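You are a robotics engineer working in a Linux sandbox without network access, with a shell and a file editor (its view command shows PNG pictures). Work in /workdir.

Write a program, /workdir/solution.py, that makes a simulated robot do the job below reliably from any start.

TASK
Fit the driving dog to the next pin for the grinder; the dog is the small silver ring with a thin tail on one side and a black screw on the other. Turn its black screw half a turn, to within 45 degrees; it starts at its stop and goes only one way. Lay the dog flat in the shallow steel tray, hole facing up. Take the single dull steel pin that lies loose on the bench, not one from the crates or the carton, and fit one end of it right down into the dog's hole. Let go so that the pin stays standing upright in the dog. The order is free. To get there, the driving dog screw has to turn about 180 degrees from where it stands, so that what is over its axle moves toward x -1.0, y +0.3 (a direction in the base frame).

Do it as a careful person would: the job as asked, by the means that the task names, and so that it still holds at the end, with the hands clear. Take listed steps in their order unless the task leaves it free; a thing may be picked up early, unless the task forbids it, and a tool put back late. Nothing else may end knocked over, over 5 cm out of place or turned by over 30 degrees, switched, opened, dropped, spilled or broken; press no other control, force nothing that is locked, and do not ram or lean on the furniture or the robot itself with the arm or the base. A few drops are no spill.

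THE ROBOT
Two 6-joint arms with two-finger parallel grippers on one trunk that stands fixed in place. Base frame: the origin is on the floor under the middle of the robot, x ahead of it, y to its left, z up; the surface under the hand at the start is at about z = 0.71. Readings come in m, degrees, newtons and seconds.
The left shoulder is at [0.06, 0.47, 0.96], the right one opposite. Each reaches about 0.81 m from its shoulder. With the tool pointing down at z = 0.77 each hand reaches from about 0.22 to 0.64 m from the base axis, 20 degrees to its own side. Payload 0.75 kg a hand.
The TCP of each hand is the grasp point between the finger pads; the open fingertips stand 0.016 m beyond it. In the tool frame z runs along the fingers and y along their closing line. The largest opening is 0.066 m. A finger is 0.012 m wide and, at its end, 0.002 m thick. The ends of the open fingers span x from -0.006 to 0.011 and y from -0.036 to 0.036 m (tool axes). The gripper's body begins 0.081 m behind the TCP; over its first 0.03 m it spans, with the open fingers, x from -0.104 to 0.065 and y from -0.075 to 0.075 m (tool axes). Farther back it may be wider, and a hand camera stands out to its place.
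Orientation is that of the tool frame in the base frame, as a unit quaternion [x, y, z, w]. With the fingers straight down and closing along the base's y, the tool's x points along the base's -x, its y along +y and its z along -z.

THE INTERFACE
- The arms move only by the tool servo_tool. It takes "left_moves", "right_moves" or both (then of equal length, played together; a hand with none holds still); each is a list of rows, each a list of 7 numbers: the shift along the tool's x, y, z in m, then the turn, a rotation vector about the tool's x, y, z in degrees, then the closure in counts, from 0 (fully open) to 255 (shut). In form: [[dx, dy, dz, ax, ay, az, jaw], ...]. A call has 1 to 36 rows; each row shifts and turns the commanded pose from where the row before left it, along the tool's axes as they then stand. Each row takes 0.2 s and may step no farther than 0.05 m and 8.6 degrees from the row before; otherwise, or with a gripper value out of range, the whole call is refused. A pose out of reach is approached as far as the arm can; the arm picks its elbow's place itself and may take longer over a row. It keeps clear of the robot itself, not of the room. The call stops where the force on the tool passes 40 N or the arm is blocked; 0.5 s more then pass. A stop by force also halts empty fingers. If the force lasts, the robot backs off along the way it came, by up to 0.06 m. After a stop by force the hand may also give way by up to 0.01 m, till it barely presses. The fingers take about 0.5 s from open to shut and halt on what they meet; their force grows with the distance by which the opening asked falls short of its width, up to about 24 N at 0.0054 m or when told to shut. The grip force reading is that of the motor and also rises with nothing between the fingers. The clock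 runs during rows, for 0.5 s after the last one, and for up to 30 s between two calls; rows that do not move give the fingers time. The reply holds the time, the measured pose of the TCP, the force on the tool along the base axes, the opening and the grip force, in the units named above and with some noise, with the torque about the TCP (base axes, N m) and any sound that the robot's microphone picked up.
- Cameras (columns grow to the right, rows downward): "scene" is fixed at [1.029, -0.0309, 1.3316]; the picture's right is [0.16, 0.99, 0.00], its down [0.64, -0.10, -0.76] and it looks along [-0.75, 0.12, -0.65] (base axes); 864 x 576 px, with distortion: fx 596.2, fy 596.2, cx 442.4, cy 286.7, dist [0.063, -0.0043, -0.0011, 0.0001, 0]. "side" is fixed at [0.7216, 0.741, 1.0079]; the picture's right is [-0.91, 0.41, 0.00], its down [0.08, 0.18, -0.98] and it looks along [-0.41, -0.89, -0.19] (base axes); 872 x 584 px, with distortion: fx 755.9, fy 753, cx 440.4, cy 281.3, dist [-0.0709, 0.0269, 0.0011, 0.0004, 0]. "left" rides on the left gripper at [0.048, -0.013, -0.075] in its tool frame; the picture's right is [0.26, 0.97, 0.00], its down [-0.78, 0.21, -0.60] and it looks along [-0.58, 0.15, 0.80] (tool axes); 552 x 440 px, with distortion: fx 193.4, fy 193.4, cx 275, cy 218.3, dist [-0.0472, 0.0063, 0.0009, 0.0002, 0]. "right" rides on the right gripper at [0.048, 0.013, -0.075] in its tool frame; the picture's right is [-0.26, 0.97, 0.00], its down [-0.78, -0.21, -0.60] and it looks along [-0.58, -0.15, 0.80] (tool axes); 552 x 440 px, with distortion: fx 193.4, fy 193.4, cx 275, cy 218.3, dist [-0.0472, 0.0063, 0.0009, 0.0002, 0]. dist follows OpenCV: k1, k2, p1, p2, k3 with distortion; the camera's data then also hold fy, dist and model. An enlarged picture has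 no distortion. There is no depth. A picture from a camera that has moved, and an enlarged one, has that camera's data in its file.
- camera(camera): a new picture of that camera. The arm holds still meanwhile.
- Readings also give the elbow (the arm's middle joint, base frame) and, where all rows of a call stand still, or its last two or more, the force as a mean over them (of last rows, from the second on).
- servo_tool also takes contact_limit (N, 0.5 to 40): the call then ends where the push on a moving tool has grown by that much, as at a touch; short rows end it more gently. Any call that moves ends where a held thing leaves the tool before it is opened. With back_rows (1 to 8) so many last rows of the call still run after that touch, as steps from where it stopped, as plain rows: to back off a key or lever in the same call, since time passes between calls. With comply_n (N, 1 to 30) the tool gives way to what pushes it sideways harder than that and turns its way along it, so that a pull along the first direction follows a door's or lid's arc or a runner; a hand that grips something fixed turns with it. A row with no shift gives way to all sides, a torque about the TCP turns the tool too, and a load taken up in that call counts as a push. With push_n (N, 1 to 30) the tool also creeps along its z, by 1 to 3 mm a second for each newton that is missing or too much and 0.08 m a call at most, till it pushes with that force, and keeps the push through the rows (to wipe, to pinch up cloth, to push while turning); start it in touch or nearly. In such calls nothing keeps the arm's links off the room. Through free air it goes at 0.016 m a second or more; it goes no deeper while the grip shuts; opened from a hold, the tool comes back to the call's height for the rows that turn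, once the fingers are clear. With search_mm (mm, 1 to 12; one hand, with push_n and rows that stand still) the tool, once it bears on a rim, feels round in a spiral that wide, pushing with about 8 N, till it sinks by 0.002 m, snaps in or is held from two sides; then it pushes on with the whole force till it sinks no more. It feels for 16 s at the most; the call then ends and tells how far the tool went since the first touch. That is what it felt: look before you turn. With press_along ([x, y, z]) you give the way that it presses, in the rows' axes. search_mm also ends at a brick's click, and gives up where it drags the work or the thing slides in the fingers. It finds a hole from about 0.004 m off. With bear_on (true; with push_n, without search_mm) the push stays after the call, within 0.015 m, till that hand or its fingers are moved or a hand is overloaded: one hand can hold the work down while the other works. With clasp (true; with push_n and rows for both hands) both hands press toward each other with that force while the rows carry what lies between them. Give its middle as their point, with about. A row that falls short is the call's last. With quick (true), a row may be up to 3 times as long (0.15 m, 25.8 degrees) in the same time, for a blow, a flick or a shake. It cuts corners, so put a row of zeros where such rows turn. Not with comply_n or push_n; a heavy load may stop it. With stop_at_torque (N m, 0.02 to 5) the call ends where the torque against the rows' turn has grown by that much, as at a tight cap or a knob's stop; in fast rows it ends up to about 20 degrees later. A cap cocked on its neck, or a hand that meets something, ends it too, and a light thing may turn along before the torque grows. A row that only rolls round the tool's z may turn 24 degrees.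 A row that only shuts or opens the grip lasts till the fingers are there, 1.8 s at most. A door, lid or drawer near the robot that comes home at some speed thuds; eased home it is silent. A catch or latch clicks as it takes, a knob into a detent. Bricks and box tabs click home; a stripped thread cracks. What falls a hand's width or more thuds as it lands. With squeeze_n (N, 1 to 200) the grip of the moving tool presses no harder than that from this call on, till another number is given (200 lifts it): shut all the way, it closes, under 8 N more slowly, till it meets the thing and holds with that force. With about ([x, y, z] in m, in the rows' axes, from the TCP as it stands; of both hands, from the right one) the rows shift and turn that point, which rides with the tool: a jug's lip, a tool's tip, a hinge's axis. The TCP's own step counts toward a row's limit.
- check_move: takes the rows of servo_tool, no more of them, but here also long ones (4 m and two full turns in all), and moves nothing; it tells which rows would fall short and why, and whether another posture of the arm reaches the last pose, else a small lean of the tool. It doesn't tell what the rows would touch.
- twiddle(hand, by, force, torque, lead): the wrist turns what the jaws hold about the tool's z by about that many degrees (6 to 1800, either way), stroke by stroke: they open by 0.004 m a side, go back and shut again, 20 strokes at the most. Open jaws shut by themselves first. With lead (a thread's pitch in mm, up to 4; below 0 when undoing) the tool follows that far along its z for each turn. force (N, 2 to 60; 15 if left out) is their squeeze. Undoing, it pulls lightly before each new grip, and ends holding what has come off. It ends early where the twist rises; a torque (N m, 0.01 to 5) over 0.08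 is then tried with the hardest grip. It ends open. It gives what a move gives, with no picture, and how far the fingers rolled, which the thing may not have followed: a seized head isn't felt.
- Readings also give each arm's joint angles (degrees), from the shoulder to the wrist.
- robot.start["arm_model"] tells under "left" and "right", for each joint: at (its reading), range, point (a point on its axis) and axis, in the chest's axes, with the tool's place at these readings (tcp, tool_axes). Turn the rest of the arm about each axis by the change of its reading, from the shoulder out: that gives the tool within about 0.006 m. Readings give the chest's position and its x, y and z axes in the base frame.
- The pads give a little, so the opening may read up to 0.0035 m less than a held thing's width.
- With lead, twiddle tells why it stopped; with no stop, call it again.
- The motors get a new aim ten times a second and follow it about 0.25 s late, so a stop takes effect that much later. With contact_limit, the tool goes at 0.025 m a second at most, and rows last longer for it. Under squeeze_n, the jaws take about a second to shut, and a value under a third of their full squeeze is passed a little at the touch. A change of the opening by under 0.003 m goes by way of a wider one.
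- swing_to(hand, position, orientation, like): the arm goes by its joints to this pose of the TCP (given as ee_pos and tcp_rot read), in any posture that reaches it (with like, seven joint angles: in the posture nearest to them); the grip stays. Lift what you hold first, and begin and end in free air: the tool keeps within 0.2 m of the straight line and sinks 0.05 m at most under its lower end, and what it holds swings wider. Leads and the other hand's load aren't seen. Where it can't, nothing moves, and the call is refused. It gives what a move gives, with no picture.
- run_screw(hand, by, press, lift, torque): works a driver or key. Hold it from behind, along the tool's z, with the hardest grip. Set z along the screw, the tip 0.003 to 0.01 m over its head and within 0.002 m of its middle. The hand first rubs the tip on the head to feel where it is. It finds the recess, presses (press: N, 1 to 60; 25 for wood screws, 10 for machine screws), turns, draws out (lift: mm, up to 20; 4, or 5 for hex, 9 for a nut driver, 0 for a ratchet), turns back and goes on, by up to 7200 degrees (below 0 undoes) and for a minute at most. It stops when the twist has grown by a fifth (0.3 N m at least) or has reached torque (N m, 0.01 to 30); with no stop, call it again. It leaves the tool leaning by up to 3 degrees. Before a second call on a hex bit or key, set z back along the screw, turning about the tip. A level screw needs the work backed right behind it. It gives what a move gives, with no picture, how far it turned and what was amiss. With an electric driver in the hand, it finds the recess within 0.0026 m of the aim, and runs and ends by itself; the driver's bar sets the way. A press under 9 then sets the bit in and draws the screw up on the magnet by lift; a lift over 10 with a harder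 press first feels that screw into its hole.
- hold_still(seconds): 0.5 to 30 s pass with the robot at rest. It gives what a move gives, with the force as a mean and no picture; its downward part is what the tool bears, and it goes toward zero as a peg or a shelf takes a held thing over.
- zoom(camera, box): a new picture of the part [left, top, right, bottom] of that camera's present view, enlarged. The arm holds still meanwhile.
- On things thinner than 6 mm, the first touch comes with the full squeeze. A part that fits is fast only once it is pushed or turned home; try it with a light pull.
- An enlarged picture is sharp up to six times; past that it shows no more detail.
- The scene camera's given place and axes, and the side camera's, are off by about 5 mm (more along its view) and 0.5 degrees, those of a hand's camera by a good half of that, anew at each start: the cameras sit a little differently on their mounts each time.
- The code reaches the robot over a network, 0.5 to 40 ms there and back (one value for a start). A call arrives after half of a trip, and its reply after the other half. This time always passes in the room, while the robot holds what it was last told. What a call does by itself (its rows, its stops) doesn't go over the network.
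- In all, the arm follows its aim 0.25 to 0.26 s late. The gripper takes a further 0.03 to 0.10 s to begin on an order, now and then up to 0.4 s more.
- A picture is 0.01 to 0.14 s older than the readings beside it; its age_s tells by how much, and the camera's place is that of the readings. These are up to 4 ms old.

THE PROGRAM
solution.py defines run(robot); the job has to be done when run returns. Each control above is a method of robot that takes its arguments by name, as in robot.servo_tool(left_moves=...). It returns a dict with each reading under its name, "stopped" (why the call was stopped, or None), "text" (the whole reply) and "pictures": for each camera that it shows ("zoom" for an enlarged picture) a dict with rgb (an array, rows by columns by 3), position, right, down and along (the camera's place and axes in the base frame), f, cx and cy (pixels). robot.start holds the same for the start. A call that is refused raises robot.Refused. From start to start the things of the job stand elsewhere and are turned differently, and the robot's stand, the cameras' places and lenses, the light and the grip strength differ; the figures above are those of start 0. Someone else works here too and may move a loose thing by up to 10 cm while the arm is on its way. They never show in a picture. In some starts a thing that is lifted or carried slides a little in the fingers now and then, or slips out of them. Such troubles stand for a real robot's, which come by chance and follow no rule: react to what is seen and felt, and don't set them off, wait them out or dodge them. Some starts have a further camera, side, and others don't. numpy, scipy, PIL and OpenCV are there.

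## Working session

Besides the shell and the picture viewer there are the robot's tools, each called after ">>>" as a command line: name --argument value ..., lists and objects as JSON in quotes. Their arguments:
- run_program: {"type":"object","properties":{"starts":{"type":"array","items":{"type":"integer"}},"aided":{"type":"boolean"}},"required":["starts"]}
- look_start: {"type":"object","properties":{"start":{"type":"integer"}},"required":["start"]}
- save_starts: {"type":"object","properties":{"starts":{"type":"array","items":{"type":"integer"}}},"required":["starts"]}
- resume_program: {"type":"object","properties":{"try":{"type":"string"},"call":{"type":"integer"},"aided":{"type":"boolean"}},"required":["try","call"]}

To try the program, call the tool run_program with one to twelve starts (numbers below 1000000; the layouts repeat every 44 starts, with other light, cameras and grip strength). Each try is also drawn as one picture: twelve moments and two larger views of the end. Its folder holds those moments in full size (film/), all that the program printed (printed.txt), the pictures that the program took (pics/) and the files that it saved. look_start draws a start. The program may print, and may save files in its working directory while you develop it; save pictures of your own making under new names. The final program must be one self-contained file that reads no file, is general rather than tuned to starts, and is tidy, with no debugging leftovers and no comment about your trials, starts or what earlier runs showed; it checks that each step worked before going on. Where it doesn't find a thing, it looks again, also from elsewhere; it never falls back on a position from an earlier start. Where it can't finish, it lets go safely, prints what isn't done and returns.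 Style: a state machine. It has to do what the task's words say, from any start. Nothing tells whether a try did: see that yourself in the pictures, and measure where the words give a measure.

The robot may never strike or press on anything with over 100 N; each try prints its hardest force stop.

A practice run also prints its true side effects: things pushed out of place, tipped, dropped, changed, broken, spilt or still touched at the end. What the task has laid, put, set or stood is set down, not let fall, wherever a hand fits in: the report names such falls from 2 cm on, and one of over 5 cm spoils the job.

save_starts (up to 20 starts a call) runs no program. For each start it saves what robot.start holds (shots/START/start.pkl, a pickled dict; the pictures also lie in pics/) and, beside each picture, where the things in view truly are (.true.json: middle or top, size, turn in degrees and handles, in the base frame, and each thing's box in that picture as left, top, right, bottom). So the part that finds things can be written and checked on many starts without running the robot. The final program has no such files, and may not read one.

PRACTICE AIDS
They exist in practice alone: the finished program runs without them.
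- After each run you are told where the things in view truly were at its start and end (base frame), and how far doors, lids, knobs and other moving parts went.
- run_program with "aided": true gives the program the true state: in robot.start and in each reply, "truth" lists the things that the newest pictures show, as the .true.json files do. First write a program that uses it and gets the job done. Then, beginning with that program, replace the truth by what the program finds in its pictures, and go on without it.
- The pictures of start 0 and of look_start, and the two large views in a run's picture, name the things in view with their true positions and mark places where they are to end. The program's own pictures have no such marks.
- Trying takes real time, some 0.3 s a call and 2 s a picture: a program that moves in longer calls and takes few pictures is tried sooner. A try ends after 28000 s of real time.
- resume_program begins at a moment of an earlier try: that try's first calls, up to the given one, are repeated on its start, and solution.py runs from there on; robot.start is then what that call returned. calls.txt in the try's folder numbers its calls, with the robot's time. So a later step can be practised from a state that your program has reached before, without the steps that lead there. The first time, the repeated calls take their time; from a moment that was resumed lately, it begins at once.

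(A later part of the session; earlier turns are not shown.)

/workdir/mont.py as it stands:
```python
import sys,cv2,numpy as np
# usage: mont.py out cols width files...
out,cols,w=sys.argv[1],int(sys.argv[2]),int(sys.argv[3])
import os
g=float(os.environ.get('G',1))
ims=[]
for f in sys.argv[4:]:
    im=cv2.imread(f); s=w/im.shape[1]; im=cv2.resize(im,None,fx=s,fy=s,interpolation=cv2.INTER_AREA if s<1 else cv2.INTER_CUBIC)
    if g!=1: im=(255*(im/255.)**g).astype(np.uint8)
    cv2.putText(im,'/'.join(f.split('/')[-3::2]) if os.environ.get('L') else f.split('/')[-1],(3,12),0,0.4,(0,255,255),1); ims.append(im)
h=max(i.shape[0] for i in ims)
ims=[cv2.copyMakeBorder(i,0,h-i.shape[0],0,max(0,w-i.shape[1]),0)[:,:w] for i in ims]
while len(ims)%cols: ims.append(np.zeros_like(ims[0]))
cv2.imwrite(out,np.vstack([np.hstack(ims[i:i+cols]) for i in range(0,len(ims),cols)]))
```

```bash
cd /workdir; ls runs; python3 -c "
import pickle,glob
L=pickle.load(open(sorted(glob.glob('runs/*/log.pkl'))[-1],'rb'))
for rows,r in L: print(rows and rows[0][:6],r['time'],r['right_ee_pos'],r['right_joint angles'],r['right_wrist_force'])
"
```

```text
004_start0
005_start0
None 0.0 [0.3952, -0.1362, 0.9541] [44.9, 24.8, 0.0, 75.5, -0.1, 80.3, 44.9] [-0.1, -0.4, -0.1]
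[0, 0, 0.02, 0, 0, 0] 1.6 [0.3971, -0.1349, 0.8625] [44.9, 30.2, 0.0, 84.9, -0.3, 64.5, 45.1] [1.9, 1.2, 5.5]
None 3.1 [0.3971, -0.1348, 0.8617] [44.9, 30.2, 0.0, 85.0, -0.3, 64.4, 45.1] [0.9, 1.2, 6.0]
None 4.7 [0.3969, -0.135, 0.8613] [45.0, 30.2, 0.0, 85.1, -0.3, 64.3, 45.1] [1.0, 0.5, 4.3]
None 8.2 [0.3963, -0.1354, 0.8604] [45.0, 30.3, 0.0, 85.2, -0.3, 64.3, 45.1] [-0.9, -1.4, 4.0]
None 18.7 [0.3956, -0.1355, 0.8584] [45.0, 30.5, 0.0, 85.3, -0.3, 64.2, 45.1] [-1.9, -2.1, 3.1]
[0, 0, 0, 0, 0, 0] 19.5 [0.3956, -0.1356, 0.8583] [45.0, 30.5, 0.0, 85.3, -0.3, 64.2, 45.1] [-2.1, -3.6, 3.0]
[0, 0, 0, 0, 0, 0] 20.2 [0.3956, -0.1356, 0.8582] [45.0, 30.5, 0.0, 85.3, -0.3, 64.2, 45.1] [-2.3, -3.5, 3.0]
[0, 0, 0.001, 0, 0, 0] 21.0 [0.3955, -0.1356, 0.8581] [45.0, 30.5, 0.0, 85.3, -0.3, 64.2, 45.1] [-3.1, -2.9, 2.3]
[0, 0, 0.001, 0, 0, 0] 21.7 [0.3956, -0.1356, 0.858] [45.0, 30.5, 0.0, 85.3, -0.3, 64.2, 45.1] [-1.5, -2.3, 4.3]
[0, 0, 0.001, 0, 0, 0] 22.5 [0.3956, -0.1356, 0.8579] [45.0, 30.5, 0.0, 85.3, -0.3, 64.2, 45.1] [-1.9, -1.5, 3.7]
[0, 0, 0.001, 0, 0, 0] 23.2 [0.3963, -0.135, 0.8578] [45.0, 30.5, 0.0, 85.3, -0.3, 63.9, 45.1] [-1.1, -0.6, 5.9]
[0, 0, 0.001, 0, 0, 0] 23.9 [0.3965, -0.1348, 0.8576] [45.0, 30.6, 0.0, 85.3, -0.3, 63.8, 45.1] [1.8, 1.5, 6.1]
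[0, 0, 0.001, 0, 0, 0] 24.7 [0.3967, -0.1347, 0.8568] [45.0, 30.6, 0.0, 85.3, -0.3, 63.6, 45.1] [0.5, 0.7, 6.2]
[0, 0, -0.001, 0, 0, 0] 25.4 [0.3966, -0.1348, 0.8566] [45.0, 30.6, 0.0, 85.4, -0.3, 63.6, 45.1] [-0.7, -0.6, 4.6]
[0, 0, -0.001, 0, 0, 0] 26.2 [0.3965, -0.1349, 0.8564] [45.0, 30.6, 0.0, 85.4, -0.3, 63.6, 45.1] [-2.1, -1.9, 2.7]
[0, 0, -0.001, 0, 0, 0] 26.9 [0.3964, -0.135, 0.8563] [45.0, 30.6, 0.0, 85.4, -0.3, 63.6, 45.1] [2.4, 0.9, 1.7]
[0, 0, -0.001, 0, 0, 0] 27.7 [0.3961, -0.1352, 0.8561] [45.0, 30.7, 0.0, 85.4, -0.3, 63.7, 45.1] [-2.4, -2.1, 0.7]
[0, 0, -0.001, 0, 0, 0] 28.4 [0.3957, -0.1356, 0.8561] [45.0, 30.7, 0.0, 85.4, -0.3, 63.9, 45.1] [-4.9, -6.4, -0.2]
[0, 0, -0.001, 0, 0, 0] 29.1 [0.3956, -0.1357, 0.8561] [45.0, 30.7, 0.0, 85.4, -0.3, 63.9, 45.1] [-1.9, -3.5, 0.6]
[0, 0, -0.001, 0, 0, 0] 29.9 [0.3953, -0.1362, 0.856] [45.0, 30.7, 0.0, 85.4, -0.3, 64.1, 45.1] [-5.0, -5.6, -1.6]
[0, 0, -0.001, 0, 0, 0] 30.6 [0.3953, -0.1362, 0.856] [45.0, 30.7, 0.0, 85.4, -0.3, 64.1, 45.1] [-1.3, -1.3, 0.0]
[0, 0, -0.001, 0, 0, 0] 31.4 [0.3951, -0.1363, 0.856] [45.0, 30.7, 0.0, 85.4, -0.3, 64.2, 45.1] [-1.6, -1.0, -0.7]
[0, 0, -0.001, 0, 0, 0] 32.1 [0.3948, -0.1364, 0.856] [45.0, 30.7, 0.0, 85.4, -0.3, 64.3, 45.0] [-0.9, 0.3, -1.8]
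[0, 0, -0.001, 0, 0, 0] 32.9 [0.3943, -0.1368, 0.8561] [45.0, 30.7, 0.0, 85.4, -0.3, 64.5, 45.0] [-4.5, -5.1, -2.4]
[0, 0, -0.001, 0, 0, 0] 33.6 [0.3935, -0.1376, 0.8564] [45.0, 30.7, 0.0, 85.3, -0.2, 64.9, 45.0] [-6.5, -6.6, -3.5]
[0, 0, -0.001, 0, 0, 0] 34.4 [0.3935, -0.1376, 0.8566] [45.0, 30.7, 0.0, 85.3, -0.2, 64.9, 45.0] [-5.9, -4.6, -3.6]
[0, 0, -0.001, 0, 0, 0] 35.1 [0.3933, -0.138, 0.8569] [45.0, 30.7, 0.0, 85.3, -0.2, 65.1, 45.0] [-5.0, -5.4, -4.6]
None 40.6 [0.3939, -0.1372, 0.8581] [45.0, 30.6, 0.0, 85.1, -0.2, 65.2, 45.0] [-0.9, -1.7, -1.8]
[0, 0.001, 0, 0, 0, 0] 41.4 [0.3939, -0.1372, 0.8584] [45.0, 30.6, 0.0, 85.0, -0.2, 65.3, 45.0] [-7.3, -7.1, -3.7]
[0, 0.001, 0, 0, 0, 0] 42.1 [0.394, -0.1371, 0.8586] [45.0, 30.6, 0.0, 85.0, -0.2, 65.3, 45.0] [-6.3, -5.5, -4.0]
[0, 0.001, 0, 0, 0, 0] 42.9 [0.3948, -0.1362, 0.8596] [45.0, 30.6, 0.0, 84.8, -0.2, 65.3, 45.0] [-4.7, -6.8, -2.3]
[0, 0.001, 0, 0, 0, 0] 43.6 [0.3948, -0.1353, 0.8603] [45.1, 30.6, 0.0, 84.6, -0.2, 65.4, 45.1] [-8.1, -8.4, -3.5]
[0, 0.001, 0, 0, 0, 0] 44.4 [0.3949, -0.1344, 0.8614] [45.2, 30.6, 0.0, 84.4, -0.2, 65.6, 45.2] [-7.7, -9.3, -2.9]
[0, 0.001, 0, 0, 0, 0] 45.1 [0.3952, -0.133, 0.8626] [45.2, 30.6, 0.0, 84.1, -0.2, 65.7, 45.2] [-9.1, -10.4, -2.3]
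[0, 0.001, 0, 0, 0, 0] 45.9 [0.3954, -0.1326, 0.8632] [45.3, 30.6, 0.0, 84.0, -0.2, 65.7, 45.3] [-9.4, -11.6, -1.5]
[0, 0.001, 0, 0, 0, 0] 46.6 [0.3968, -0.1309, 0.865] [45.3, 30.6, 0.0, 83.6, -0.2, 65.7, 45.3] [-11.0, -12.5, -0.2]
[0, 0.001, 0, 0, 0, 0] 47.3 [0.3973, -0.13, 0.8664] [45.3, 30.7, 0.0, 83.3, -0.2, 66.0, 45.3] [-12.4, -12.4, -1.0]
[0, 0.001, 0, 0, 0, 0] 48.1 [0.3969, -0.1291, 0.8662] [45.4, 30.7, 0.0, 83.2, -0.2, 66.0, 45.4] [-12.5, -13.6, 0.3]
[0, 0.001, 0, 0, 0, 0] 48.8 [0.3964, -0.1281, 0.8667] [45.5, 30.7, 0.0, 83.0, -0.2, 66.1, 45.5] [-11.9, -13.5, -0.6]
[0, 0.001, 0, 0, 0, 0] 49.6 [0.3959, -0.1272, 0.8665] [45.7, 30.8, 0.0, 82.9, -0.2, 66.1, 45.7] [-11.5, -13.5, -0.2]
None 55.1 [0.3964, -0.1263, 0.8665] [45.7, 30.9, 0.0, 82.7, -0.2, 66.2, 45.7] [-7.6, -8.8, 0.6]
[0, 0, 0, 0, 0, 0.5] 55.9 [0.3964, -0.1262, 0.8665] [45.7, 30.9, 0.0, 82.7, -0.2, 66.2, 46.2] [-7.8, -9.9, -0.1]
[0, 0, 0, 0, 0, 0.5] 56.6 [0.3961, -0.1259, 0.8665] [45.8, 31.0, 0.0, 82.7, -0.2, 66.2, 46.9] [-3.9, -4.6, 0.7]
[0, 0, 0, 0, 0, 0.5] 57.3 [0.3961, -0.1259, 0.8665] [45.8, 31.0, 0.0, 82.7, -0.3, 66.2, 47.5] [-8.1, -9.1, -0.2]
[0, 0, 0, 0, 0, 0.5] 58.1 [0.396, -0.1258, 0.8667] [45.8, 31.0, 0.0, 82.6, -0.3, 66.3, 48.1] [-11.6, -13.4, -0.2]
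[0, 0, 0, 0, 0, 0.5] 58.8 [0.3959, -0.1257, 0.8669] [45.8, 31.0, 0.0, 82.5, -0.3, 66.3, 48.1] [-10.8, -13.2, -1.1]
[0, 0, 0, 0, 0, 0.5] 59.6 [0.396, -0.1257, 0.867] [45.8, 31.0, 0.0, 82.5, -0.3, 66.4, 48.7] [-8.0, -8.5, 0.3]
[0, 0, 0, 0, 0, 0.5] 60.3 [0.3954, -0.1254, 0.8676] [45.8, 31.0, 0.0, 82.4, -0.1, 66.6, 49.1] [0.7, 0.8, 4.1]
[0, 0, 0, 0, 0, 0.5] 61.0 [0.3956, -0.1252, 0.8675] [45.8, 31.0, 0.0, 82.4, -0.1, 66.5, 49.7] [-6.7, -7.5, 0.9]
None 66.6 [0.3956, -0.1245, 0.8674] [45.9, 31.1, 0.0, 82.3, -0.2, 66.6, 49.7] [-4.6, -6.9, 0.8]
[0, 0, 0, 0, 0.5, 0] 67.3 [0.3943, -0.1251, 0.8672] [45.9, 31.1, 0.0, 82.3, 0.0, 66.9, 49.8] [-10.7, -11.1, 0.4]
[0, 0, 0, 0, 0.5, 0] 68.1 [0.3943, -0.1243, 0.8674] [45.9, 31.4, 0.0, 81.7, 0.3, 67.5, 49.6] [-12.9, -11.9, 0.1]
[0, 0, 0, 0, 0.5, 0] 68.8 [0.3946, -0.1246, 0.8674] [45.6, 31.5, 0.0, 81.6, 0.8, 67.7, 49.0] [-12.2, -11.8, -0.4]
[0, 0, 0, 0, 0.5, 0] 69.6 [0.3941, -0.1243, 0.867] [45.6, 31.8, 0.0, 81.1, 1.0, 68.3, 49.0] [-13.6, -12.1, 0.2]
[0, 0, 0, 0, 0.5, 0] 70.3 [0.3938, -0.1241, 0.8667] [45.4, 31.9, 0.0, 81.0, 1.6, 68.4, 48.5] [-11.9, -11.2, 0.0]
[0, 0, 0, 0, 0.5, 0] 71.0 [0.3935, -0.1246, 0.8662] [45.2, 32.1, 0.0, 80.7, 2.1, 69.0, 48.1] [-13.9, -12.1, -0.6]
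[0, 0, 0, 0, 0.5, 0] 71.8 [0.3936, -0.124, 0.8662] [45.1, 32.5, 0.0, 80.1, 2.3, 69.7, 48.1] [-13.9, -12.2, 0.2]
[0, 0, 0, 0, 0.5, 0] 72.5 [0.3937, -0.1242, 0.8664] [44.9, 32.6, 0.0, 79.9, 2.8, 70.0, 47.6] [-13.2, -13.1, -0.8]
None 78.1 [0.3947, -0.124, 0.8665] [44.9, 32.8, 0.0, 79.6, 2.8, 70.2, 47.6] [-8.8, -8.3, 0.6]
```

```bash
cd /workdir/dev; cat > geo.py <<'E'
import numpy as np
import cv2
from scipy.spatial.transform import Rotation

# --------------------------------------------------------------------------- geometry

EX, EY, EZ = np.eye(3)


def unit(v):
    v = np.asarray(v, float)
    return v / np.maximum(np.linalg.norm(v, axis=-1, keepdims=True), 1e-12)


def pose(position=(0, 0, 0), axes=None):
    T = np.eye(4)
    T[:3, 3] = position
    if axes is not None:
        T[:3, :3] = axes
    return T


def turn(degrees, about=(0, 0, 0)):
    """The turn by a rotation vector, in degrees, about a point."""
    R = cv2.Rodrigues(np.radians(np.asarray(degrees, float)))[0]
    return pose(about - R @ about, R)


def inv(T):
    return pose(-T[:3, :3].T @ T[:3, 3], T[:3, :3].T)


def apply(T, points):
    return np.asarray(points) @ T[:3, :3].T + T[:3, 3]


def rotvec(T):
    return Rotation.from_matrix(T[:3, :3]).as_rotvec(degrees=True)


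def gap(A, B):
    """Distance (m) and angle (degrees) between two poses."""
    return np.linalg.norm(A[:3, 3] - B[:3, 3]), np.linalg.norm(rotvec(inv(A) @ B))


def blend(A, B, s):
    T = A @ turn(s * rotvec(inv(A) @ B))
    T[:3, 3] = A[:3, 3] + s * (B[:3, 3] - A[:3, 3])
    return T


def angle(a, b):
    return np.degrees(np.arccos(np.clip(unit(a) @ unit(b), -1, 1)))


def swing(a, b, about=(0, 0, 0)):
    """The shortest turn that takes direction a to direction b."""
    return turn(unit(np.cross(a, b)) * angle(a, b), about)


def flat(x, y, z, yaw):
    return pose((x, y, z)) @ turn(yaw * EZ)


def heading(v):
    return np.degrees(np.arctan2(v[1], v[0]))


def raised(T, height):
    return pose(height * EZ) @ T


def wrap(degrees):
    return (degrees + 180) % 360 - 180
E
cat > kin.py <<'E'
from geo import *
import math

# --------------------------------------------------------------------------- kinematics


class Chain:
    """One arm: waist, shoulder, elbow and a three-axis wrist."""

    TOOL = np.array([[0., 0, 1], [0, 1, 0], [-1, 0, 0]])
    MOVING = [0, 1, 3, 4, 5, 6]

    def __init__(self, model, chest):
        point = np.array(model["point"]) + chest
        upper = point[3] - point[1]
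        self.shoulder = point[1]
        self.upper = np.linalg.norm(upper)
        self.crook = angle(upper, EZ) * np.sign(np.cross(EZ, upper) @ model["axis"][1]) - model["at"][1]
        self.fore = np.linalg.norm(point[5] - point[3])
        self.hand = np.linalg.norm(np.array(model["tcp"]) + chest - point[5])
        mirror = np.sign(model["axis"][0][2])
        self.sign = np.array([mirror, 1, 1, mirror, 1, mirror])
        self.low, self.high = np.array(model["range"])[self.MOVING].T

    def forward(self, joints):
        waist, shoulder, elbow, roll, pitch, spin = joints * self.sign
        T = pose(self.shoulder) @ turn(waist * EZ) @ turn((shoulder + self.crook - 90) * EY) @ pose(self.upper * EX)
        T = T @ turn((elbow - self.crook) * EY) @ pose(self.fore * EX)
        return T @ turn(roll * EX) @ turn(pitch * EY) @ turn(spin * EX) @ pose(self.hand * EX, self.TOOL)

    def inverse(self, T):
        """Both wrist postures for a tool pose, whatever the joints' ranges; none if it is too far."""
        x, y, z = T[:3, 3] - self.hand * T[:3, 2] - self.shoulder
        span = math.sqrt(x * x + y * y + z * z)
        cosine = (span ** 2 - self.upper ** 2 - self.fore ** 2) / (2 * self.upper * self.fore)
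        if abs(cosine) >= 1:
            return []
        waist, bend = math.atan2(y, x), math.acos(cosine)
        lean = math.acos(z / span) - math.atan2(self.fore * math.sin(bend), self.upper + self.fore * cosine)
        cw, sw, cf, sf = math.cos(waist), math.sin(waist), math.cos(lean + bend), math.sin(lean + bend)
        forearm = np.array([[cw * sf, sw * sf, cf], [-sw, cw, 0], [-cw * cf, -sw * cf, sf]])
        W = forearm @ T[:3, :3] @ self.TOOL.T
        pitch = math.acos(max(-1, min(1, W[0, 0])))
        roll, spin = math.atan2(W[1, 0], -W[2, 0]), math.atan2(W[0, 1], W[0, 2])
        q = np.degrees([waist, lean, bend, roll, pitch, spin]) + (0, -self.crook, self.crook, 0, 0, 0)
        return [wrap(q * self.sign), wrap((q * (1, 1, 1, 1, -1, 1) + (0, 0, 0, 180, 0, 180)) * self.sign)]
E
cat > t1.py <<'E'
from kin import *
import pickle
np.set_printoptions(precision=2,suppress=True,linewidth=200)
for s in range(0,48,6):
    d=pickle.load(open(f'../shots/{s}/start.pkl','rb'))
    for h in ('left','right'):
        c=Chain(d['arm_model'][h],np.array(d['chest position']))
        q=np.array(d['arm_model'][h]['at'])[c.MOVING]
        T=pose(d[h+'_ee_pos'],Rotation.from_quat(d[h+'_tcp_rot']).as_matrix())
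        p=d['pictures'][h]
        print(h,np.round([c.upper,c.fore,c.hand],4)*1000,round(c.crook,2),np.array(gap(c.forward(q),T))*[1000,1],T[:3,3],apply(inv(c.forward(q)),p['position'])*1000,c.forward(q)[:3,:3].T@p['along'],p['f'],p['rgb'].shape,d['pictures']['scene']['f'],d['pictures']['scene']['rgb'].shape)
L=pickle.load(open('../runs/005_start0/log.pkl','rb'))
d=L[0][1];h='right'
c=Chain(d['arm_model'][h],np.array(d['chest position']))
T=c.forward(np.array(d['arm_model'][h]['at'])[c.MOVING])
for rows,r in L:
    for row in rows or []: T=T@pose(row[:3])@turn(row[3:6])
    q=c.inverse(T)[0]
    print(r['time'],q-np.array(r['right_joint angles'])[c.MOVING],(T[:3,3]-r['right_ee_pos'])*1000)
E
python3 t1.py
```

```text
left [305.8 300.1 199.8] 11.23 [0.24 0.07] [0.43 0.3  1.02] [ 48.19 -12.75 -75.39] [-0.58  0.15  0.8 ] 193.4 (440, 552, 3) 596.2 (576, 864, 3)
right [305.8 300.  199.8] 11.23 [0.18 0.1 ] [ 0.4  -0.14  0.95] [ 47.27  12.53 -73.68] [-0.58 -0.15  0.8 ] 193.4 (440, 552, 3) 596.2 (576, 864, 3)
left [305.8 300.  199.7] 11.23 [0.43 0.06] [ 0.29 -0.03  0.89] [ 47.58 -12.8  -75.17] [-0.58  0.15  0.8 ] 193.4 (440, 552, 3) 769.6 (576, 864, 3)
right [305.9 300.  199.7] 11.24 [0.4  0.13] [ 0.35 -0.37  1.01] [ 47.45  11.92 -73.55] [-0.58 -0.15  0.8 ] 193.4 (440, 552, 3) 769.6 (576, 864, 3)
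left [305.9 300.  199.7] 11.23 [0.35 0.13] [0.38 0.18 0.98] [ 47.69 -13.05 -75.4 ] [-0.58  0.15  0.8 ] 193.4 (440, 552, 3) 628.2 (576, 864, 3)
right [305.8 300.  199.7] 11.23 [0.29 0.14] [ 0.33 -0.13  1.  ] [ 48.24  11.92 -73.67] [-0.58 -0.15  0.8 ] 193.4 (440, 552, 3) 628.2 (576, 864, 3)
left [305.8 300.  199.7] 11.23 [0.33 0.07] [ 0.29 -0.    0.95] [ 47.76 -12.56 -75.28] [-0.58  0.15  0.8 ] 193.4 (440, 552, 3) 769.6 (576, 864, 3)
right [305.9 299.9 199.8] 11.23 [0.33 0.1 ] [ 0.44 -0.35  1.03] [ 47.39  12.6  -73.75] [-0.58 -0.15  0.8 ] 193.4 (440, 552, 3) 769.6 (576, 864, 3)
left [305.8 300.  199.7] 11.24 [0.16 0.06] [0.35 0.05 1.  ] [ 48.71 -12.54 -75.62] [-0.58  0.15  0.8 ] 193.4 (440, 552, 3) 708.2 (576, 864, 3)
right [305.9 300.  199.7] 11.22 [0.17 0.11] [ 0.4  -0.28  0.97] [ 48.16  13.81 -73.55] [-0.58 -0.15  0.8 ] 193.4 (440, 552, 3) 708.2 (576, 864, 3)
left [305.9 300.  199.7] 11.23 [0.3  0.14] [0.43 0.19 0.93] [ 48.6  -12.53 -75.42] [-0.58  0.15  0.8 ] 193.4 (440, 552, 3) 681.8 (576, 864, 3)
right [305.8 300.  199.8] 11.23 [0.14 0.1 ] [ 0.4  -0.11  0.95] [ 47.8   13.51 -74.02] [-0.58 -0.15  0.8 ] 193.4 (440, 552, 3) 681.8 (576, 864, 3)
left [305.9 300.  199.8] 11.22 [0.19 0.11] [0.4  0.11 0.93] [ 47.91 -13.19 -75.55] [-0.58  0.15  0.8 ] 193.4 (440, 552, 3) 629.4 (576, 864, 3)
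right [305.8 300.  199.7] 11.23 [0.22 0.11] [ 0.41 -0.24  0.93] [ 48.8   12.5  -73.81] [-0.58 -0.15  0.8 ] 193.4 (440, 552, 3) 629.4 (576, 864, 3)
left [305.9 299.9 199.7] 11.23 [0.13 0.17] [0.33 0.12 1.  ] [ 48.35 -13.1  -75.15] [-0.58  0.15  0.8 ] 193.4 (440, 552, 3) 769.6 (576, 864, 3)
right [305.9 300.  199.7] 11.23 [0.11 0.11] [ 0.33 -0.14  1.01] [ 49.02  12.85 -73.72] [-0.58 -0.15  0.8 ] 193.4 (440, 552, 3) 769.6 (576, 864, 3)
0.0 [ 0.02 -0.03  0.03 -0.01 -0.02  0.  ] [-0.15  0.08 -0.05]
1.6 [-0.    0.68  0.56  0.18 -0.26 -0.19] [-2.64 -2.07 -8.44]
3.1 [-0.    0.68  0.46  0.18 -0.16 -0.19] [-2.64 -2.17 -7.64]
4.7 [-0.1   0.68  0.36  0.18 -0.06 -0.19] [-2.44 -1.97 -7.24]
8.2 [-0.1   0.58  0.26  0.18 -0.06 -0.19] [-1.84 -1.57 -6.34]
18.7 [-0.1   0.38  0.16  0.18  0.04 -0.19] [-1.14 -1.47 -4.34]
19.5 [-0.1   0.38  0.16  0.18  0.04 -0.19] [-1.14 -1.37 -4.24]
20.2 [-0.1   0.38  0.16  0.18  0.04 -0.19] [-1.14 -1.37 -4.14]
21.0 [-0.1   0.46  0.22  0.18 -0.11 -0.19] [-1.04 -1.38 -5.04]
21.7 [-0.1   0.55  0.29  0.18 -0.25 -0.19] [-1.15 -1.39 -5.94]
22.5 [-0.1   0.63  0.35  0.18 -0.4  -0.19] [-1.15 -1.4  -6.84]
23.2 [-0.1   0.72  0.41  0.18 -0.25 -0.19] [-1.86 -2.   -7.74]
23.9 [-0.1   0.71  0.47  0.18 -0.3  -0.19] [-2.06 -2.21 -8.54]
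24.7 [-0.1   0.79  0.53  0.18 -0.24 -0.19] [-2.27 -2.32 -8.74]
25.4 [-0.1   0.71  0.37  0.18 -0.1  -0.19] [-2.16 -2.21 -7.54]
26.2 [-0.1   0.62  0.31  0.18  0.05 -0.19] [-2.06 -2.1  -6.34]
26.9 [-0.1   0.53  0.25  0.18  0.2  -0.19] [-1.95 -2.   -5.24]
27.7 [-0.1   0.35  0.19  0.18  0.25 -0.19] [-1.65 -1.79 -4.04]
28.4 [-0.1   0.26  0.12  0.18  0.19 -0.19] [-1.24 -1.38 -3.04]
29.1 [-0.1   0.18  0.06  0.18  0.34 -0.19] [-1.14 -1.27 -2.04]
29.9 [-0.1   0.09 -0.    0.18  0.29 -0.19] [-0.83 -0.76 -0.94]
30.6 [-0.1   0.01 -0.07  0.18  0.44 -0.19] [-0.82 -0.75  0.06]
31.4 [-0.1  -0.08 -0.13  0.18  0.49 -0.19] [-0.62 -0.64  1.06]
32.1 [-0.1  -0.16 -0.2   0.18  0.54 -0.09] [-0.31 -0.54  2.06]
32.9 [-0.1  -0.24 -0.27  0.18  0.49 -0.09] [ 0.19 -0.13  2.96]
33.6 [-0.1  -0.32 -0.23  0.08  0.24 -0.09] [1.   0.68 3.66]
34.4 [-0.1  -0.4  -0.3   0.08  0.39 -0.09] [1.01 0.69 4.46]
35.1 [-0.1  -0.49 -0.37  0.08  0.34 -0.09] [1.21 1.1  5.16]
40.6 [-0.1  -0.39 -0.17  0.08  0.24 -0.09] [0.61 0.3  3.96]
41.4 [-0.02 -0.26 -0.29  0.08  0.23 -0.01] [0.61 1.3  3.65]
42.1 [ 0.07 -0.13 -0.51  0.08  0.32  0.08] [0.51 2.2  3.44]
42.9 [ 0.15 -0.01 -0.53  0.08  0.42  0.16] [-0.29  2.3   2.43]
43.6 [ 0.14  0.12 -0.55  0.08  0.41  0.15] [-0.29  2.4   1.72]
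44.4 [ 0.12  0.25 -0.57  0.09  0.3   0.13] [-0.39  2.5   0.61]
45.1 [ 0.21  0.37 -0.49  0.09  0.3   0.22] [-0.69  2.1  -0.59]
45.9 [ 0.19  0.5  -0.61  0.09  0.39  0.2 ] [-0.89  2.7  -1.2 ]
46.6 [ 0.28  0.63 -0.44  0.09  0.49  0.28] [-2.29  2.   -3.01]
47.3 [ 0.36  0.66 -0.36  0.09  0.28  0.37] [-2.8   2.1  -4.42]
48.1 [ 0.34  0.79 -0.49  0.09  0.38  0.35] [-2.4   2.2  -4.23]
48.8 [ 0.33  0.92 -0.51  0.09  0.38  0.33] [-1.9   2.2  -4.74]
49.6 [ 0.21  0.95 -0.64  0.09  0.47  0.21] [-1.4   2.3  -4.55]
55.1 [ 0.21  0.85 -0.44  0.09  0.37  0.21] [-1.9   1.4  -4.55]
55.9 [ 0.21  0.85 -0.44  0.09  0.37  0.21] [-1.9   1.3  -4.55]
56.6 [ 0.11  0.75 -0.44  0.09  0.37  0.01] [-1.6   1.   -4.55]
57.3 [ 0.11  0.75 -0.44  0.19  0.37 -0.09] [-1.6   1.   -4.55]
58.1 [ 0.11  0.75 -0.34  0.19  0.27 -0.19] [-1.5   0.9  -4.75]
58.8 [ 0.11  0.75 -0.24  0.19  0.27  0.31] [-1.4   0.8  -4.95]
59.6 [ 0.11  0.75 -0.24  0.19  0.17  0.21] [-1.5   0.8  -5.05]
60.3 [ 0.11  0.75 -0.14 -0.01 -0.03  0.31] [-0.9   0.5  -5.65]
61.0 [ 0.11  0.75 -0.14 -0.01  0.07  0.21] [-1.1   0.3  -5.55]
66.6 [ 0.01  0.65 -0.04  0.09 -0.03  0.21] [-1.1  -0.4  -5.45]
67.3 [-0.15  0.85 -0.4   0.31  0.15 -0.21] [ 0.2   0.2  -5.25]
68.1 [-0.31  0.76 -0.16  0.41  0.03 -0.32] [ 0.2  -0.6  -5.45]
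68.8 [-0.16  0.87 -0.42  0.32  0.31 -0.03] [-0.1  -0.3  -5.45]
69.6 [-0.32  0.79 -0.29  0.52  0.19 -0.33] [ 0.4  -0.6  -5.05]
70.3 [-0.27  0.9  -0.55  0.31  0.58 -0.12] [ 0.7  -0.8  -4.75]
71.0 [-0.23  0.92 -0.62  0.2   0.47 -0.01] [ 1.   -0.3  -4.25]
71.8 [-0.28  0.74 -0.39  0.39  0.25 -0.29] [ 0.9  -0.9  -4.25]
72.5 [-0.23  0.86 -0.56  0.27  0.45 -0.06] [ 0.8  -0.7  -4.45]
78.1 [-0.23  0.66 -0.26  0.27  0.25 -0.06] [-0.2  -0.9  -4.55]
```

```bash
cd /workdir/dev; python3 - <<'E'
import re
s=open('kin.py').read()
a=s.index("    def forward"); b=s.index("    def inverse")
s=s[:a]+'''    def frames(self, joints):
        """The tool's pose, and each joint's place and axis."""
        q = joints * self.sign + (0, self.crook - 90, -self.crook, 0, 0, 0)
        R, place, places, axes = np.eye(3), self.shoulder, [], []
        for value, axis, link in zip(np.radians(q), (EZ, EY, EY, EX, EY, EX), (0, self.upper, self.fore, 0, 0, self.hand)):
            places.append(place)
            axes.append(R @ axis)
            R = R @ cv2.Rodrigues(value * axis)[0]
            place = place + link * R[:, 0]
        return pose(place, R @ self.TOOL), np.array(places), np.array(axes) * self.sign[:, None]

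    def forward(self, joints):
        return self.frames(joints)[0]

    def jacobian(self, joints):
        """Metres and degrees of the tool for a degree of each joint."""
        T, places, axes = self.frames(joints)
        return np.vstack([np.radians(np.cross(axes, T[:3, 3] - places).T), axes.T])

'''+s[b:]
open('kin.py','w').write(s)
E
cat > t1.py <<'E'
from kin import *
import pickle
np.set_printoptions(precision=2,suppress=True,linewidth=200)
L=pickle.load(open('../runs/005_start0/log.pkl','rb'))
d=L[0][1];h='right'
c=Chain(d['arm_model'][h],np.array(d['chest position']))
T=c.forward(np.array(d['arm_model'][h]['at'])[c.MOVING])
O=[];U=[]
for rows,r in L:
    for row in rows or []: T=T@pose(row[:3])@turn(row[3:6])
    q=c.inverse(T)[0];qr=np.array(r['right_joint angles'])[c.MOVING]
    J=c.jacobian(qr);J[:3]=np.degrees(J[:3])
    O.append(q-qr);U.append(J.T@np.r_[r['right_wrist_force'],r['right_torque']])
O=np.array(O);U=np.array(U)
for j in range(6):
    k=np.polyfit(U[:,j],O[:,j],1);print(j,k,np.std(O[:,j]),np.std(O[:,j]-np.polyval(k,U[:,j])))
E
python3 t1.py
```

```text
0 [-0.26 -0.05] 0.16301884801410937 0.13199285856744916
1 [-0.08  0.5 ] 0.39585804593335944 0.377739412260833
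2 [-0.12  0.15] 0.34447233451765097 0.16965069122681922
3 [0.33 0.18] 0.09477935846400373 0.08604929076754933
4 [0.09 0.06] 0.23826863862937425 0.21380342603744326
5 [-2.37 -0.06] 0.19257395441320907 0.17528131166346256
```

```bash
cd /workdir/dev; cat >> kin.py <<'E'

    def room(self, joints):
        """Degrees left to the nearest end of a joint's range, a nearly straight elbow counting as one."""
        return min((joints - self.low).min(), (self.high - joints).min(), (joints[2] - self.crook - 8) / 3)

    def follow(self, T, joints, stiffness=1.0):
        """The joints near the given ones that come closest to a pose."""
        weight = np.array([1000, 1000, 1000, stiffness, stiffness, stiffness])
        q = joints.copy()
        for _ in range(12):
            now = self.forward(q)
            miss = np.r_[T[:3, 3] - now[:3, 3], rotvec(T @ inv(now))] * weight
            J = self.jacobian(q) * weight[:, None]
            step = np.linalg.solve(J.T @ J + 0.002 * np.eye(6), J.T @ miss + 0.002 * (joints - q))
            q = q + step * min(1, 12 / max(abs(step).max(), 1e-9))
            if abs(step).max() < 0.005:
                break
        return q
E
cat > arm0.py <<'E'
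from kin import *
import pickle
class Arm:
    SLACK = np.array([0.26, 0.8, 0.5, 0.33, 0.38, 0.22])
    def __init__(self, robot, side):
        self.robot, self.side = robot, side
        s=robot.start
        self.chain = Chain(s["arm_model"][side], np.array(s["chest position"]))
        self.jaw=0
        self.read(s)
        self.aim = self.joints.copy()
    def read(self, r):
        self.last=r
        self.joints = np.array(r[self.side+"_joint angles"])[Chain.MOVING]
        J=self.chain.jacobian(self.joints)[:3]*1000
        miss=(np.array(r[self.side+"_ee_pos"])-self.chain.forward(self.joints)[:3,3])*1000
        self.joints=self.joints+J.T@np.linalg.solve(J@J.T+4*np.eye(3),miss)
        self.pose = self.chain.forward(self.joints)
        self.opening=r[self.side+"_opening"]
    def play(self, stations, pace=1.0, **kw):
        rows=[];T=self.chain.forward(self.aim)
        for q in stations:
            d=abs(q-self.aim)
            v=self.chain.jacobian((q+self.aim)/2)@(q-self.aim)
            n=max(1,int(np.ceil(max(np.linalg.norm(v[:3])/0.03,np.linalg.norm(v[3:])/6,d.max()/8)/pace)))
            for s in np.arange(1,n+1)/n:
                N=self.chain.forward(self.aim+s*(q-self.aim)); D=inv(T)@N; T=N
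                rows.append([*map(float,D[:3,3]),*map(float,rotvec(D)),self.jaw])
            self.aim=q.copy()
        for i in range(0,len(rows),36):
            r=self.robot.servo_tool(**{self.side+"_moves":rows[i:i+36]},**kw)
            self.read(r)
            if r['stopped']: print('STOP',r['stopped'])
        return r
    def solve(self,T):
        c=[q for q in self.chain.inverse(T) if self.chain.room(q)>1]
        return min(c,key=lambda q:abs(q-self.joints).sum())
    def land(self,stations,**kw):
        q=stations[-1]; prev=stations[-2] if len(stations)>1 else self.joints
        over=q+self.SLACK*np.clip((q-prev)/0.1,-1,1)
        return self.play(stations[:-1]+[over,over,over,q],**kw)
    def go(self,T,**kw): return self.land([self.solve(T)],**kw)
    def line(self,T,**kw):
        d,a=gap(self.pose,T);n=int(max(d/0.012,a/4))+1;q=self.joints;st=[]
        for s in np.arange(1,n+1)/n:
            q=self.chain.follow(blend(self.pose,T,s),q);st.append(q)
        return self.land(st,**kw)
    def grip(self,jaw,**kw):
        self.jaw=jaw; return self.play([self.aim],**kw)
def proj(p, X):
    d=np.array(X)-p['position']; z=d@p['along']
    x,y=(d@p['right'])/z,(d@p['down'])/z
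    k=p.get('dist',np.zeros(5));r=x*x+y*y;g=1+k[0]*r+k[1]*r*r
    return p['cx']+p['f']*x*g, p['cy']+p['f']*y*g
def thing(r,name,key='centre'):
    return [t for t in r['truth'] if t['name']==name and key in t][0]
def tool(p,az,tilt):
    return pose(p)@turn(az*EZ)@turn((180-tilt)*EY)
E
cat > ../solution.py <<'E'
import sys; sys.path.insert(0,'/workdir/dev')
from arm0 import *
np.set_printoptions(precision=2,suppress=True,linewidth=200)
def run(robot):
    s=robot.start; A=Arm(robot,'right'); log=[]
    def snap(tag,cam,box=None):
        r=robot.zoom(camera=cam,box=[int(b) for b in box]) if box is not None else robot.camera(camera=cam)
        p=list(r['pictures'].values())[0]; log.append(dict(tag=tag,cam=cam,pic=p,T=A.pose.copy(),q=A.joints.copy(),opening=A.opening,truth=r['truth'])); return p
    def scene(tag,X,h=72,cam='scene'):
        u,v=proj(s['pictures'][cam],X); snap(tag,cam,[u-h,v-h*2/3,u+h,v+h*2/3])
    dog=thing(s,'driving dog'); c=np.array(thing(s,'driving dog bore','top')['top'])+[0,0,.007]
    tr=thing(s,'steel tray'); pin=thing(s,'unground steel pin')
    scene('tray',tr['centre'],140); scene('tray',tr['centre'],150,'side')
    for tilt in (0,40):
        G=tool(c,dog['yaw'],tilt)@pose((0,0,-0.01))
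        H=raised(G,0.04)
        A.go(raised(G,0.09)); A.line(H); print('miss',(A.pose-H)[:3,3]*1000,gap(A.pose,H))
        p=snap('dog','right'); u,v=proj(p,c); snap('dog','right',[u-100,max(0,v-80),u+100,max(0,v-80)+160])
        scene('dog',c+[0,0,0.02]); scene('dog',c+[0,0,0.02],90,'side')
        A.line(raised(G,0.09))
    snap('fingers','right',[180,110,370,260])
    G=tool(pin['centre'],pin['yaw'],-30)@pose((0,0,-0.01)); H=raised(G,0.05)
    print(A.chain.inverse(H))
    A.go(raised(G,0.09)); A.line(H)
    p=snap('pin','right'); snap('pin','right',[130,0,420,230]); snap('pin','side'); snap('pin','scene')
    pickle.dump(log,open('log.pkl','wb'))
E
```

```text
(no output)
```

>>> run_program --starts '[0]' --aided true

```text
start 0: the program ran to its end; ended at 23 s after 23 calls; force stops 0; side effects: none; picture: runs/006_start0/film.png
truly, at the start (base frame, m): driving dog screw middle [0.35, 0.061, 0.717], turned to 0.0 degrees (shut 0.0, open 450.0); driving dog middle [0.337, 0.018, 0.717], turned 73.0 degrees; steel tray top [0.58, 0.113, 0.713], turned -35.0 degrees; unground steel pin middle [0.289, -0.187, 0.716], turned -151.0 degrees; driving dog bore top [0.342, 0.034, 0.71], turned 53.0 degrees; steel tray middle [0.58, 0.113, 0.722], turned -35.0 degrees; rubber stamp middle [0.75, -0.07, 0.749], turned 90.0 degrees; index card middle [0.74, -0.21, 0.711], turned -90.0 degrees; red reject bin middle [0.63, -0.44, 0.772], turned -90.0 degrees
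truly, at the end (base frame, m): driving dog screw middle [0.373, 0.076, 0.717], turned to 0.0 degrees (shut 0.0, open 450.0); driving dog middle [0.414, 0.057, 0.717], turned 156.0 degrees; steel tray top [0.58, 0.113, 0.713], turned -35.0 degrees; unground steel pin middle [0.289, -0.187, 0.716], turned -151.0 degrees; driving dog bore top [0.399, 0.064, 0.71], turned 136.0 degrees; tool drawer middle [0.415, -0.15, 0.607], slid to 0.0 (shut 0.0, open 0.3); steel tray middle [0.58, 0.113, 0.722], turned -35.0 degrees; supplies drawer middle [0.415, 0.35, 0.607], slid to 0.0 (shut 0.0, open 0.3); red reject bin middle [0.63, -0.44, 0.772], turned -90.0 degrees
truly, parts that move: driving dog screw turns from 0 (shut) to 450 (open) degrees: 0 at the start, 0 to 0 on the way, 0 at the end; tool drawer slides from 0 (shut) to 300 (open) mm: 0 at the start, 0 to 0 on the way, 0 at the end; supplies drawer slides from 0 (shut) to 300 (open) mm: 0 at the start, 0 to 0 on the way, 0 at the end
miss [ 1.9  -1.58  0.89] (np.float64(0.0026300621129989156), np.float64(0.6549267677375579))
miss [ 1.41 -0.08  0.19] (np.float64(0.0014232255137870348), np.float64(0.6196959162134569))
[array([  59.37,   18.94,  138.34, -104.11,   15.11,  -48.5 ]), array([ 59.37,  18.94, 138.34,  75.89, -15.11, 131.5 ])]
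```

```bash
cd /workdir; G=0.7 python3 mont.py pics/a.png 4 480 $(ls runs/006_start0/pics/*.png | grep -v 000_)
```

```text
(no output)
```

View /workdir/pics/a.png

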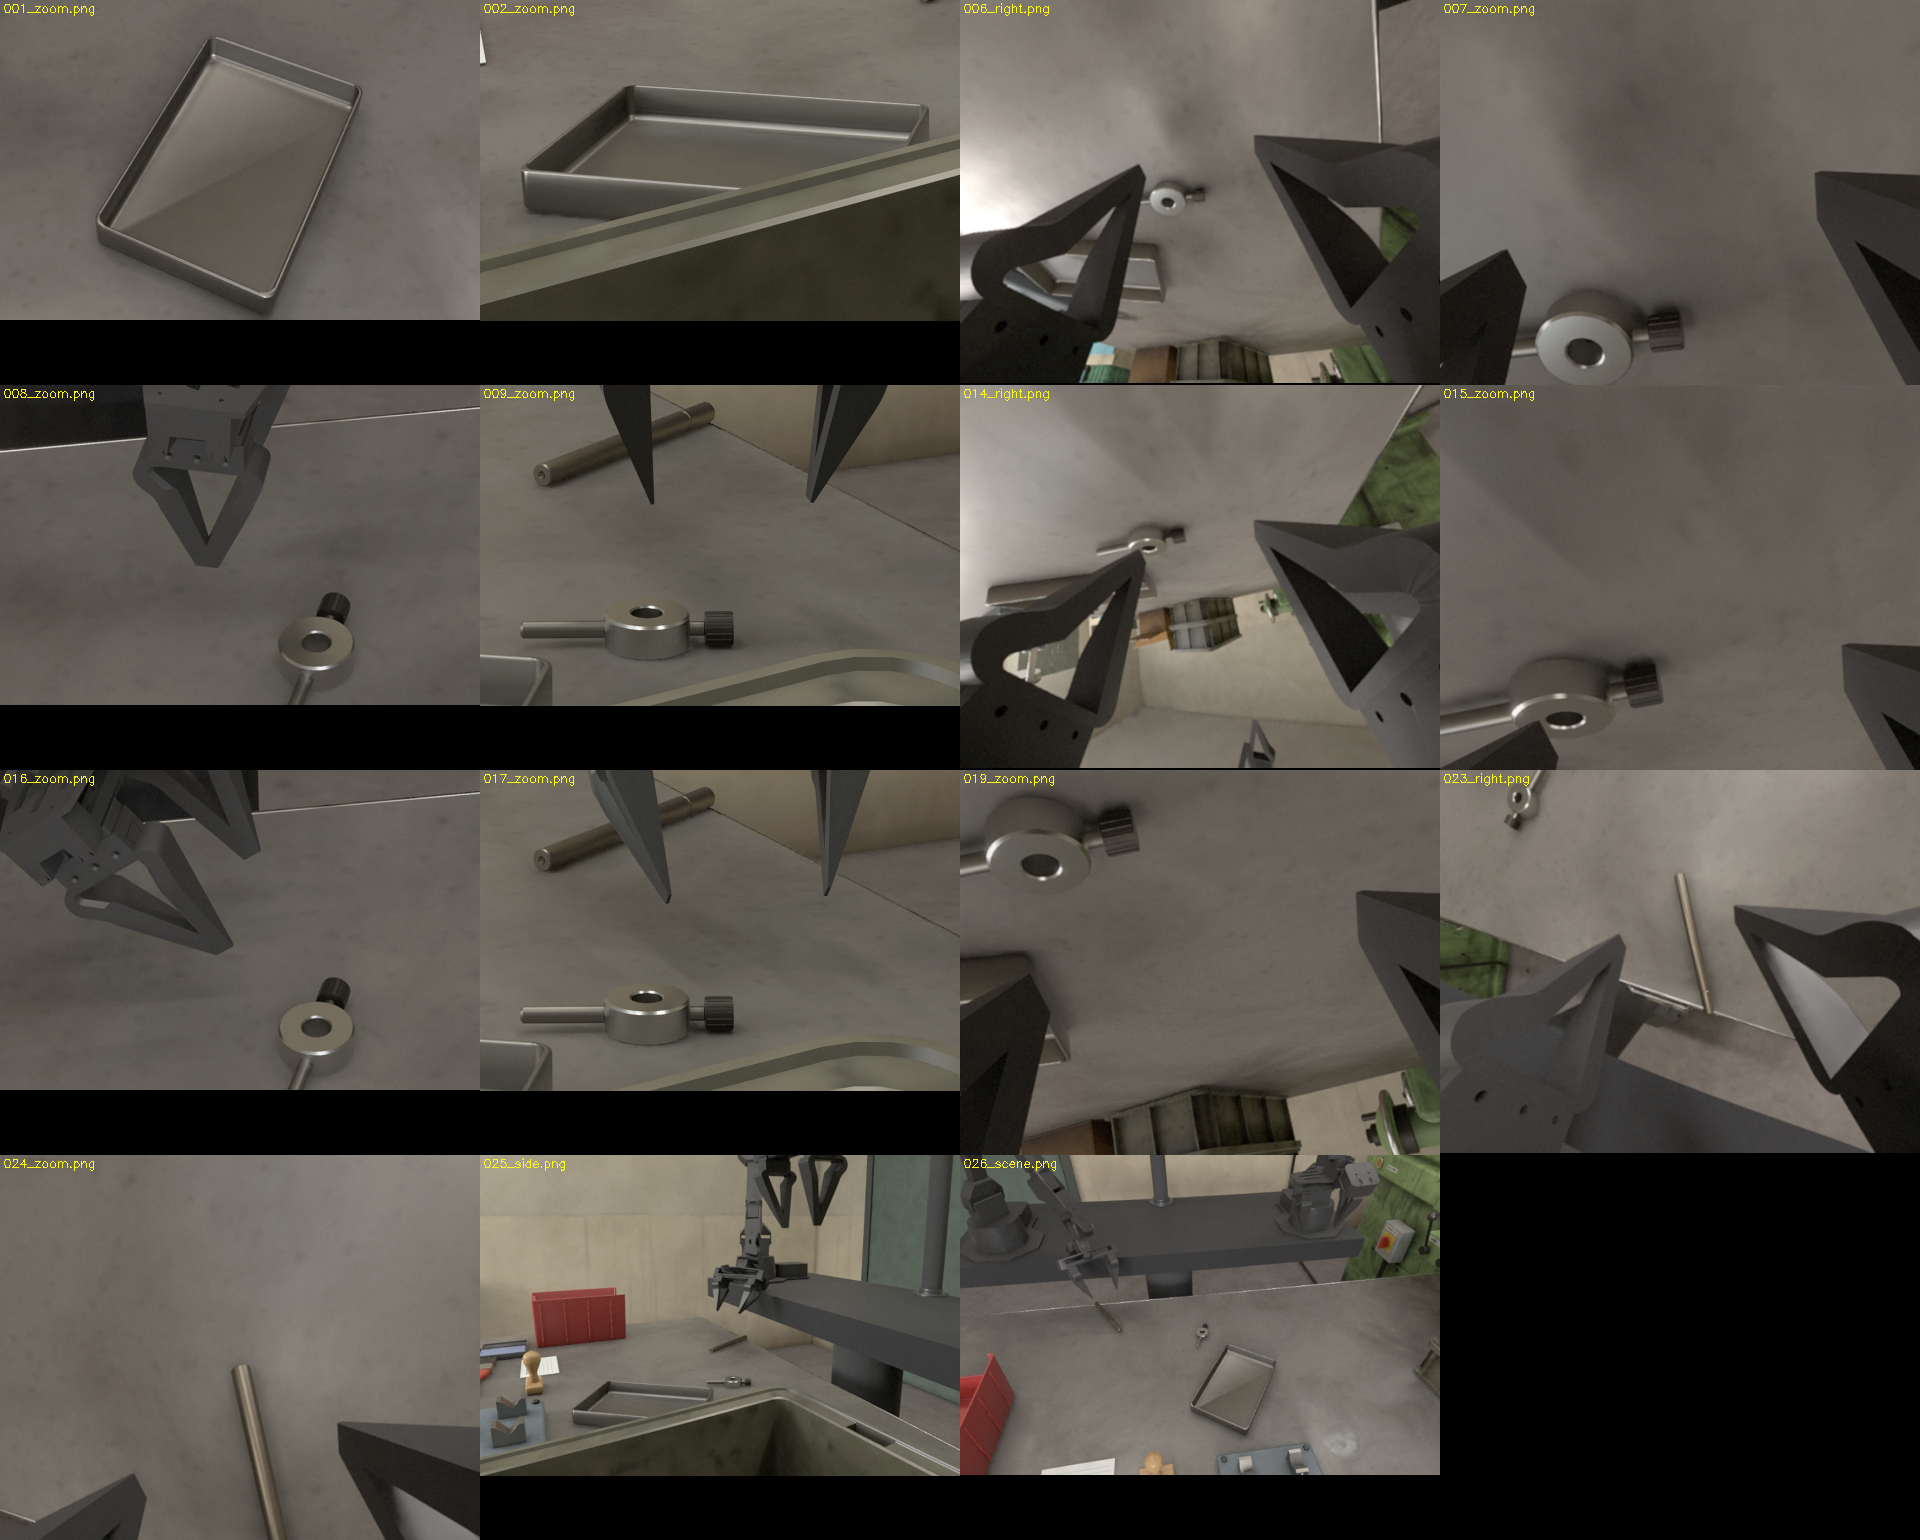

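```bash
cd /workdir/dev; cat >> arm0.py <<'E'
class Rec:
    def __init__(s,robot,arms): s.robot=robot; s.arms=arms; s.log=[]
    def snap(s,tag,cam,box=None):
        r=s.robot.zoom(camera=cam,box=[int(b) for b in box]) if box is not None else s.robot.camera(camera=cam)
        p=list(r['pictures'].values())[0]
        s.log.append(dict(tag=tag,cam=cam,pic=p,arms={A.side:dict(T=A.pose.copy(),q=A.joints.copy(),aim=A.aim.copy(),opening=A.opening) for A in s.arms},truth=r.get('truth'))); return p
    def scene(s,tag,X,h=72,cam='scene'):
        u,v=proj(s.robot.start['pictures'][cam],X); s.snap(tag,cam,[u-h,v-h*2/3,u+h,v+h*2/3])
    def save(s): pickle.dump(s.log,open('log.pkl','wb'))
E
cat > ../solution.py <<'E'
import sys; sys.path.insert(0,'/workdir/dev')
from arm0 import *
np.set_printoptions(precision=2,suppress=True,linewidth=200)
def run(robot):
    s=robot.start; A=Arm(robot,'right'); B=Arm(robot,'left'); R=Rec(robot,[A,B])
    A.go(tool((0.42,-0.15,0.79),-20,0)); B.go(tool((0.36,0.2,0.79),-20,0))
    for jaw in (0,100,200):
        for X in (A,B):
            X.grip(jaw); X.read(robot.hold_still(seconds=0.5)); print(jaw,X.opening)
            R.snap('fingers',X.side,[175,120,375,280])
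    R.scene('f',A.pose[:3,3]+[0,0,.03],75,'side')
    R.scene('g',A.pose[:3,3]+[0,0,.1],170,'side')
    A.grip(0)
    A.go(tool((0.42,-0.15,0.79),70,0))
    R.scene('f',A.pose[:3,3]+[0,0,.03],75,'side')
    R.scene('g',A.pose[:3,3]+[0,0,.1],170,'side')
    R.save()
E
```

```text
(no output)
```

>>> run_program --starts '[0]' --aided true

```text
start 0: the program ran to its end; ended at 23 s after 26 calls; force stops 0; side effects: none; picture: runs/007_start0/film.png
truly, at the start (base frame, m): driving dog screw middle [0.35, 0.061, 0.717], turned to 0.0 degrees (shut 0.0, open 450.0); driving dog middle [0.337, 0.018, 0.717], turned 73.0 degrees; steel tray top [0.58, 0.113, 0.713], turned -35.0 degrees; unground steel pin middle [0.289, -0.187, 0.716], turned -151.0 degrees; driving dog bore top [0.342, 0.034, 0.71], turned 53.0 degrees; steel tray middle [0.58, 0.113, 0.722], turned -35.0 degrees; rubber stamp middle [0.75, -0.07, 0.749], turned 90.0 degrees; index card middle [0.74, -0.21, 0.711], turned -90.0 degrees; red reject bin middle [0.63, -0.44, 0.772], turned -90.0 degrees
truly, at the end (base frame, m): driving dog screw middle [0.35, 0.061, 0.717], turned to 0.0 degrees (shut 0.0, open 450.0); driving dog middle [0.337, 0.018, 0.717], turned 73.0 degrees; steel tray top [0.58, 0.113, 0.713], turned -35.0 degrees; unground steel pin middle [0.289, -0.187, 0.716], turned -151.0 degrees; driving dog bore top [0.342, 0.034, 0.71], turned 53.0 degrees; steel tray middle [0.58, 0.113, 0.722], turned -35.0 degrees; index card middle [0.74, -0.21, 0.711], turned -90.0 degrees; rubber stamp middle [0.75, -0.07, 0.749], turned 90.0 degrees; red reject bin middle [0.63, -0.44, 0.772], turned -90.0 degrees; paint brush middle [0.86, -0.18,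 0.718], turned -92.0 degrees
truly, parts that move: driving dog screw turns from 0 (shut) to 450 (open) degrees: 0 at the start, 0 to 0 on the way, 0 at the end
0 0.066
0 0.066
100 0.04
100 0.04
200 0.014
200 0.014
```

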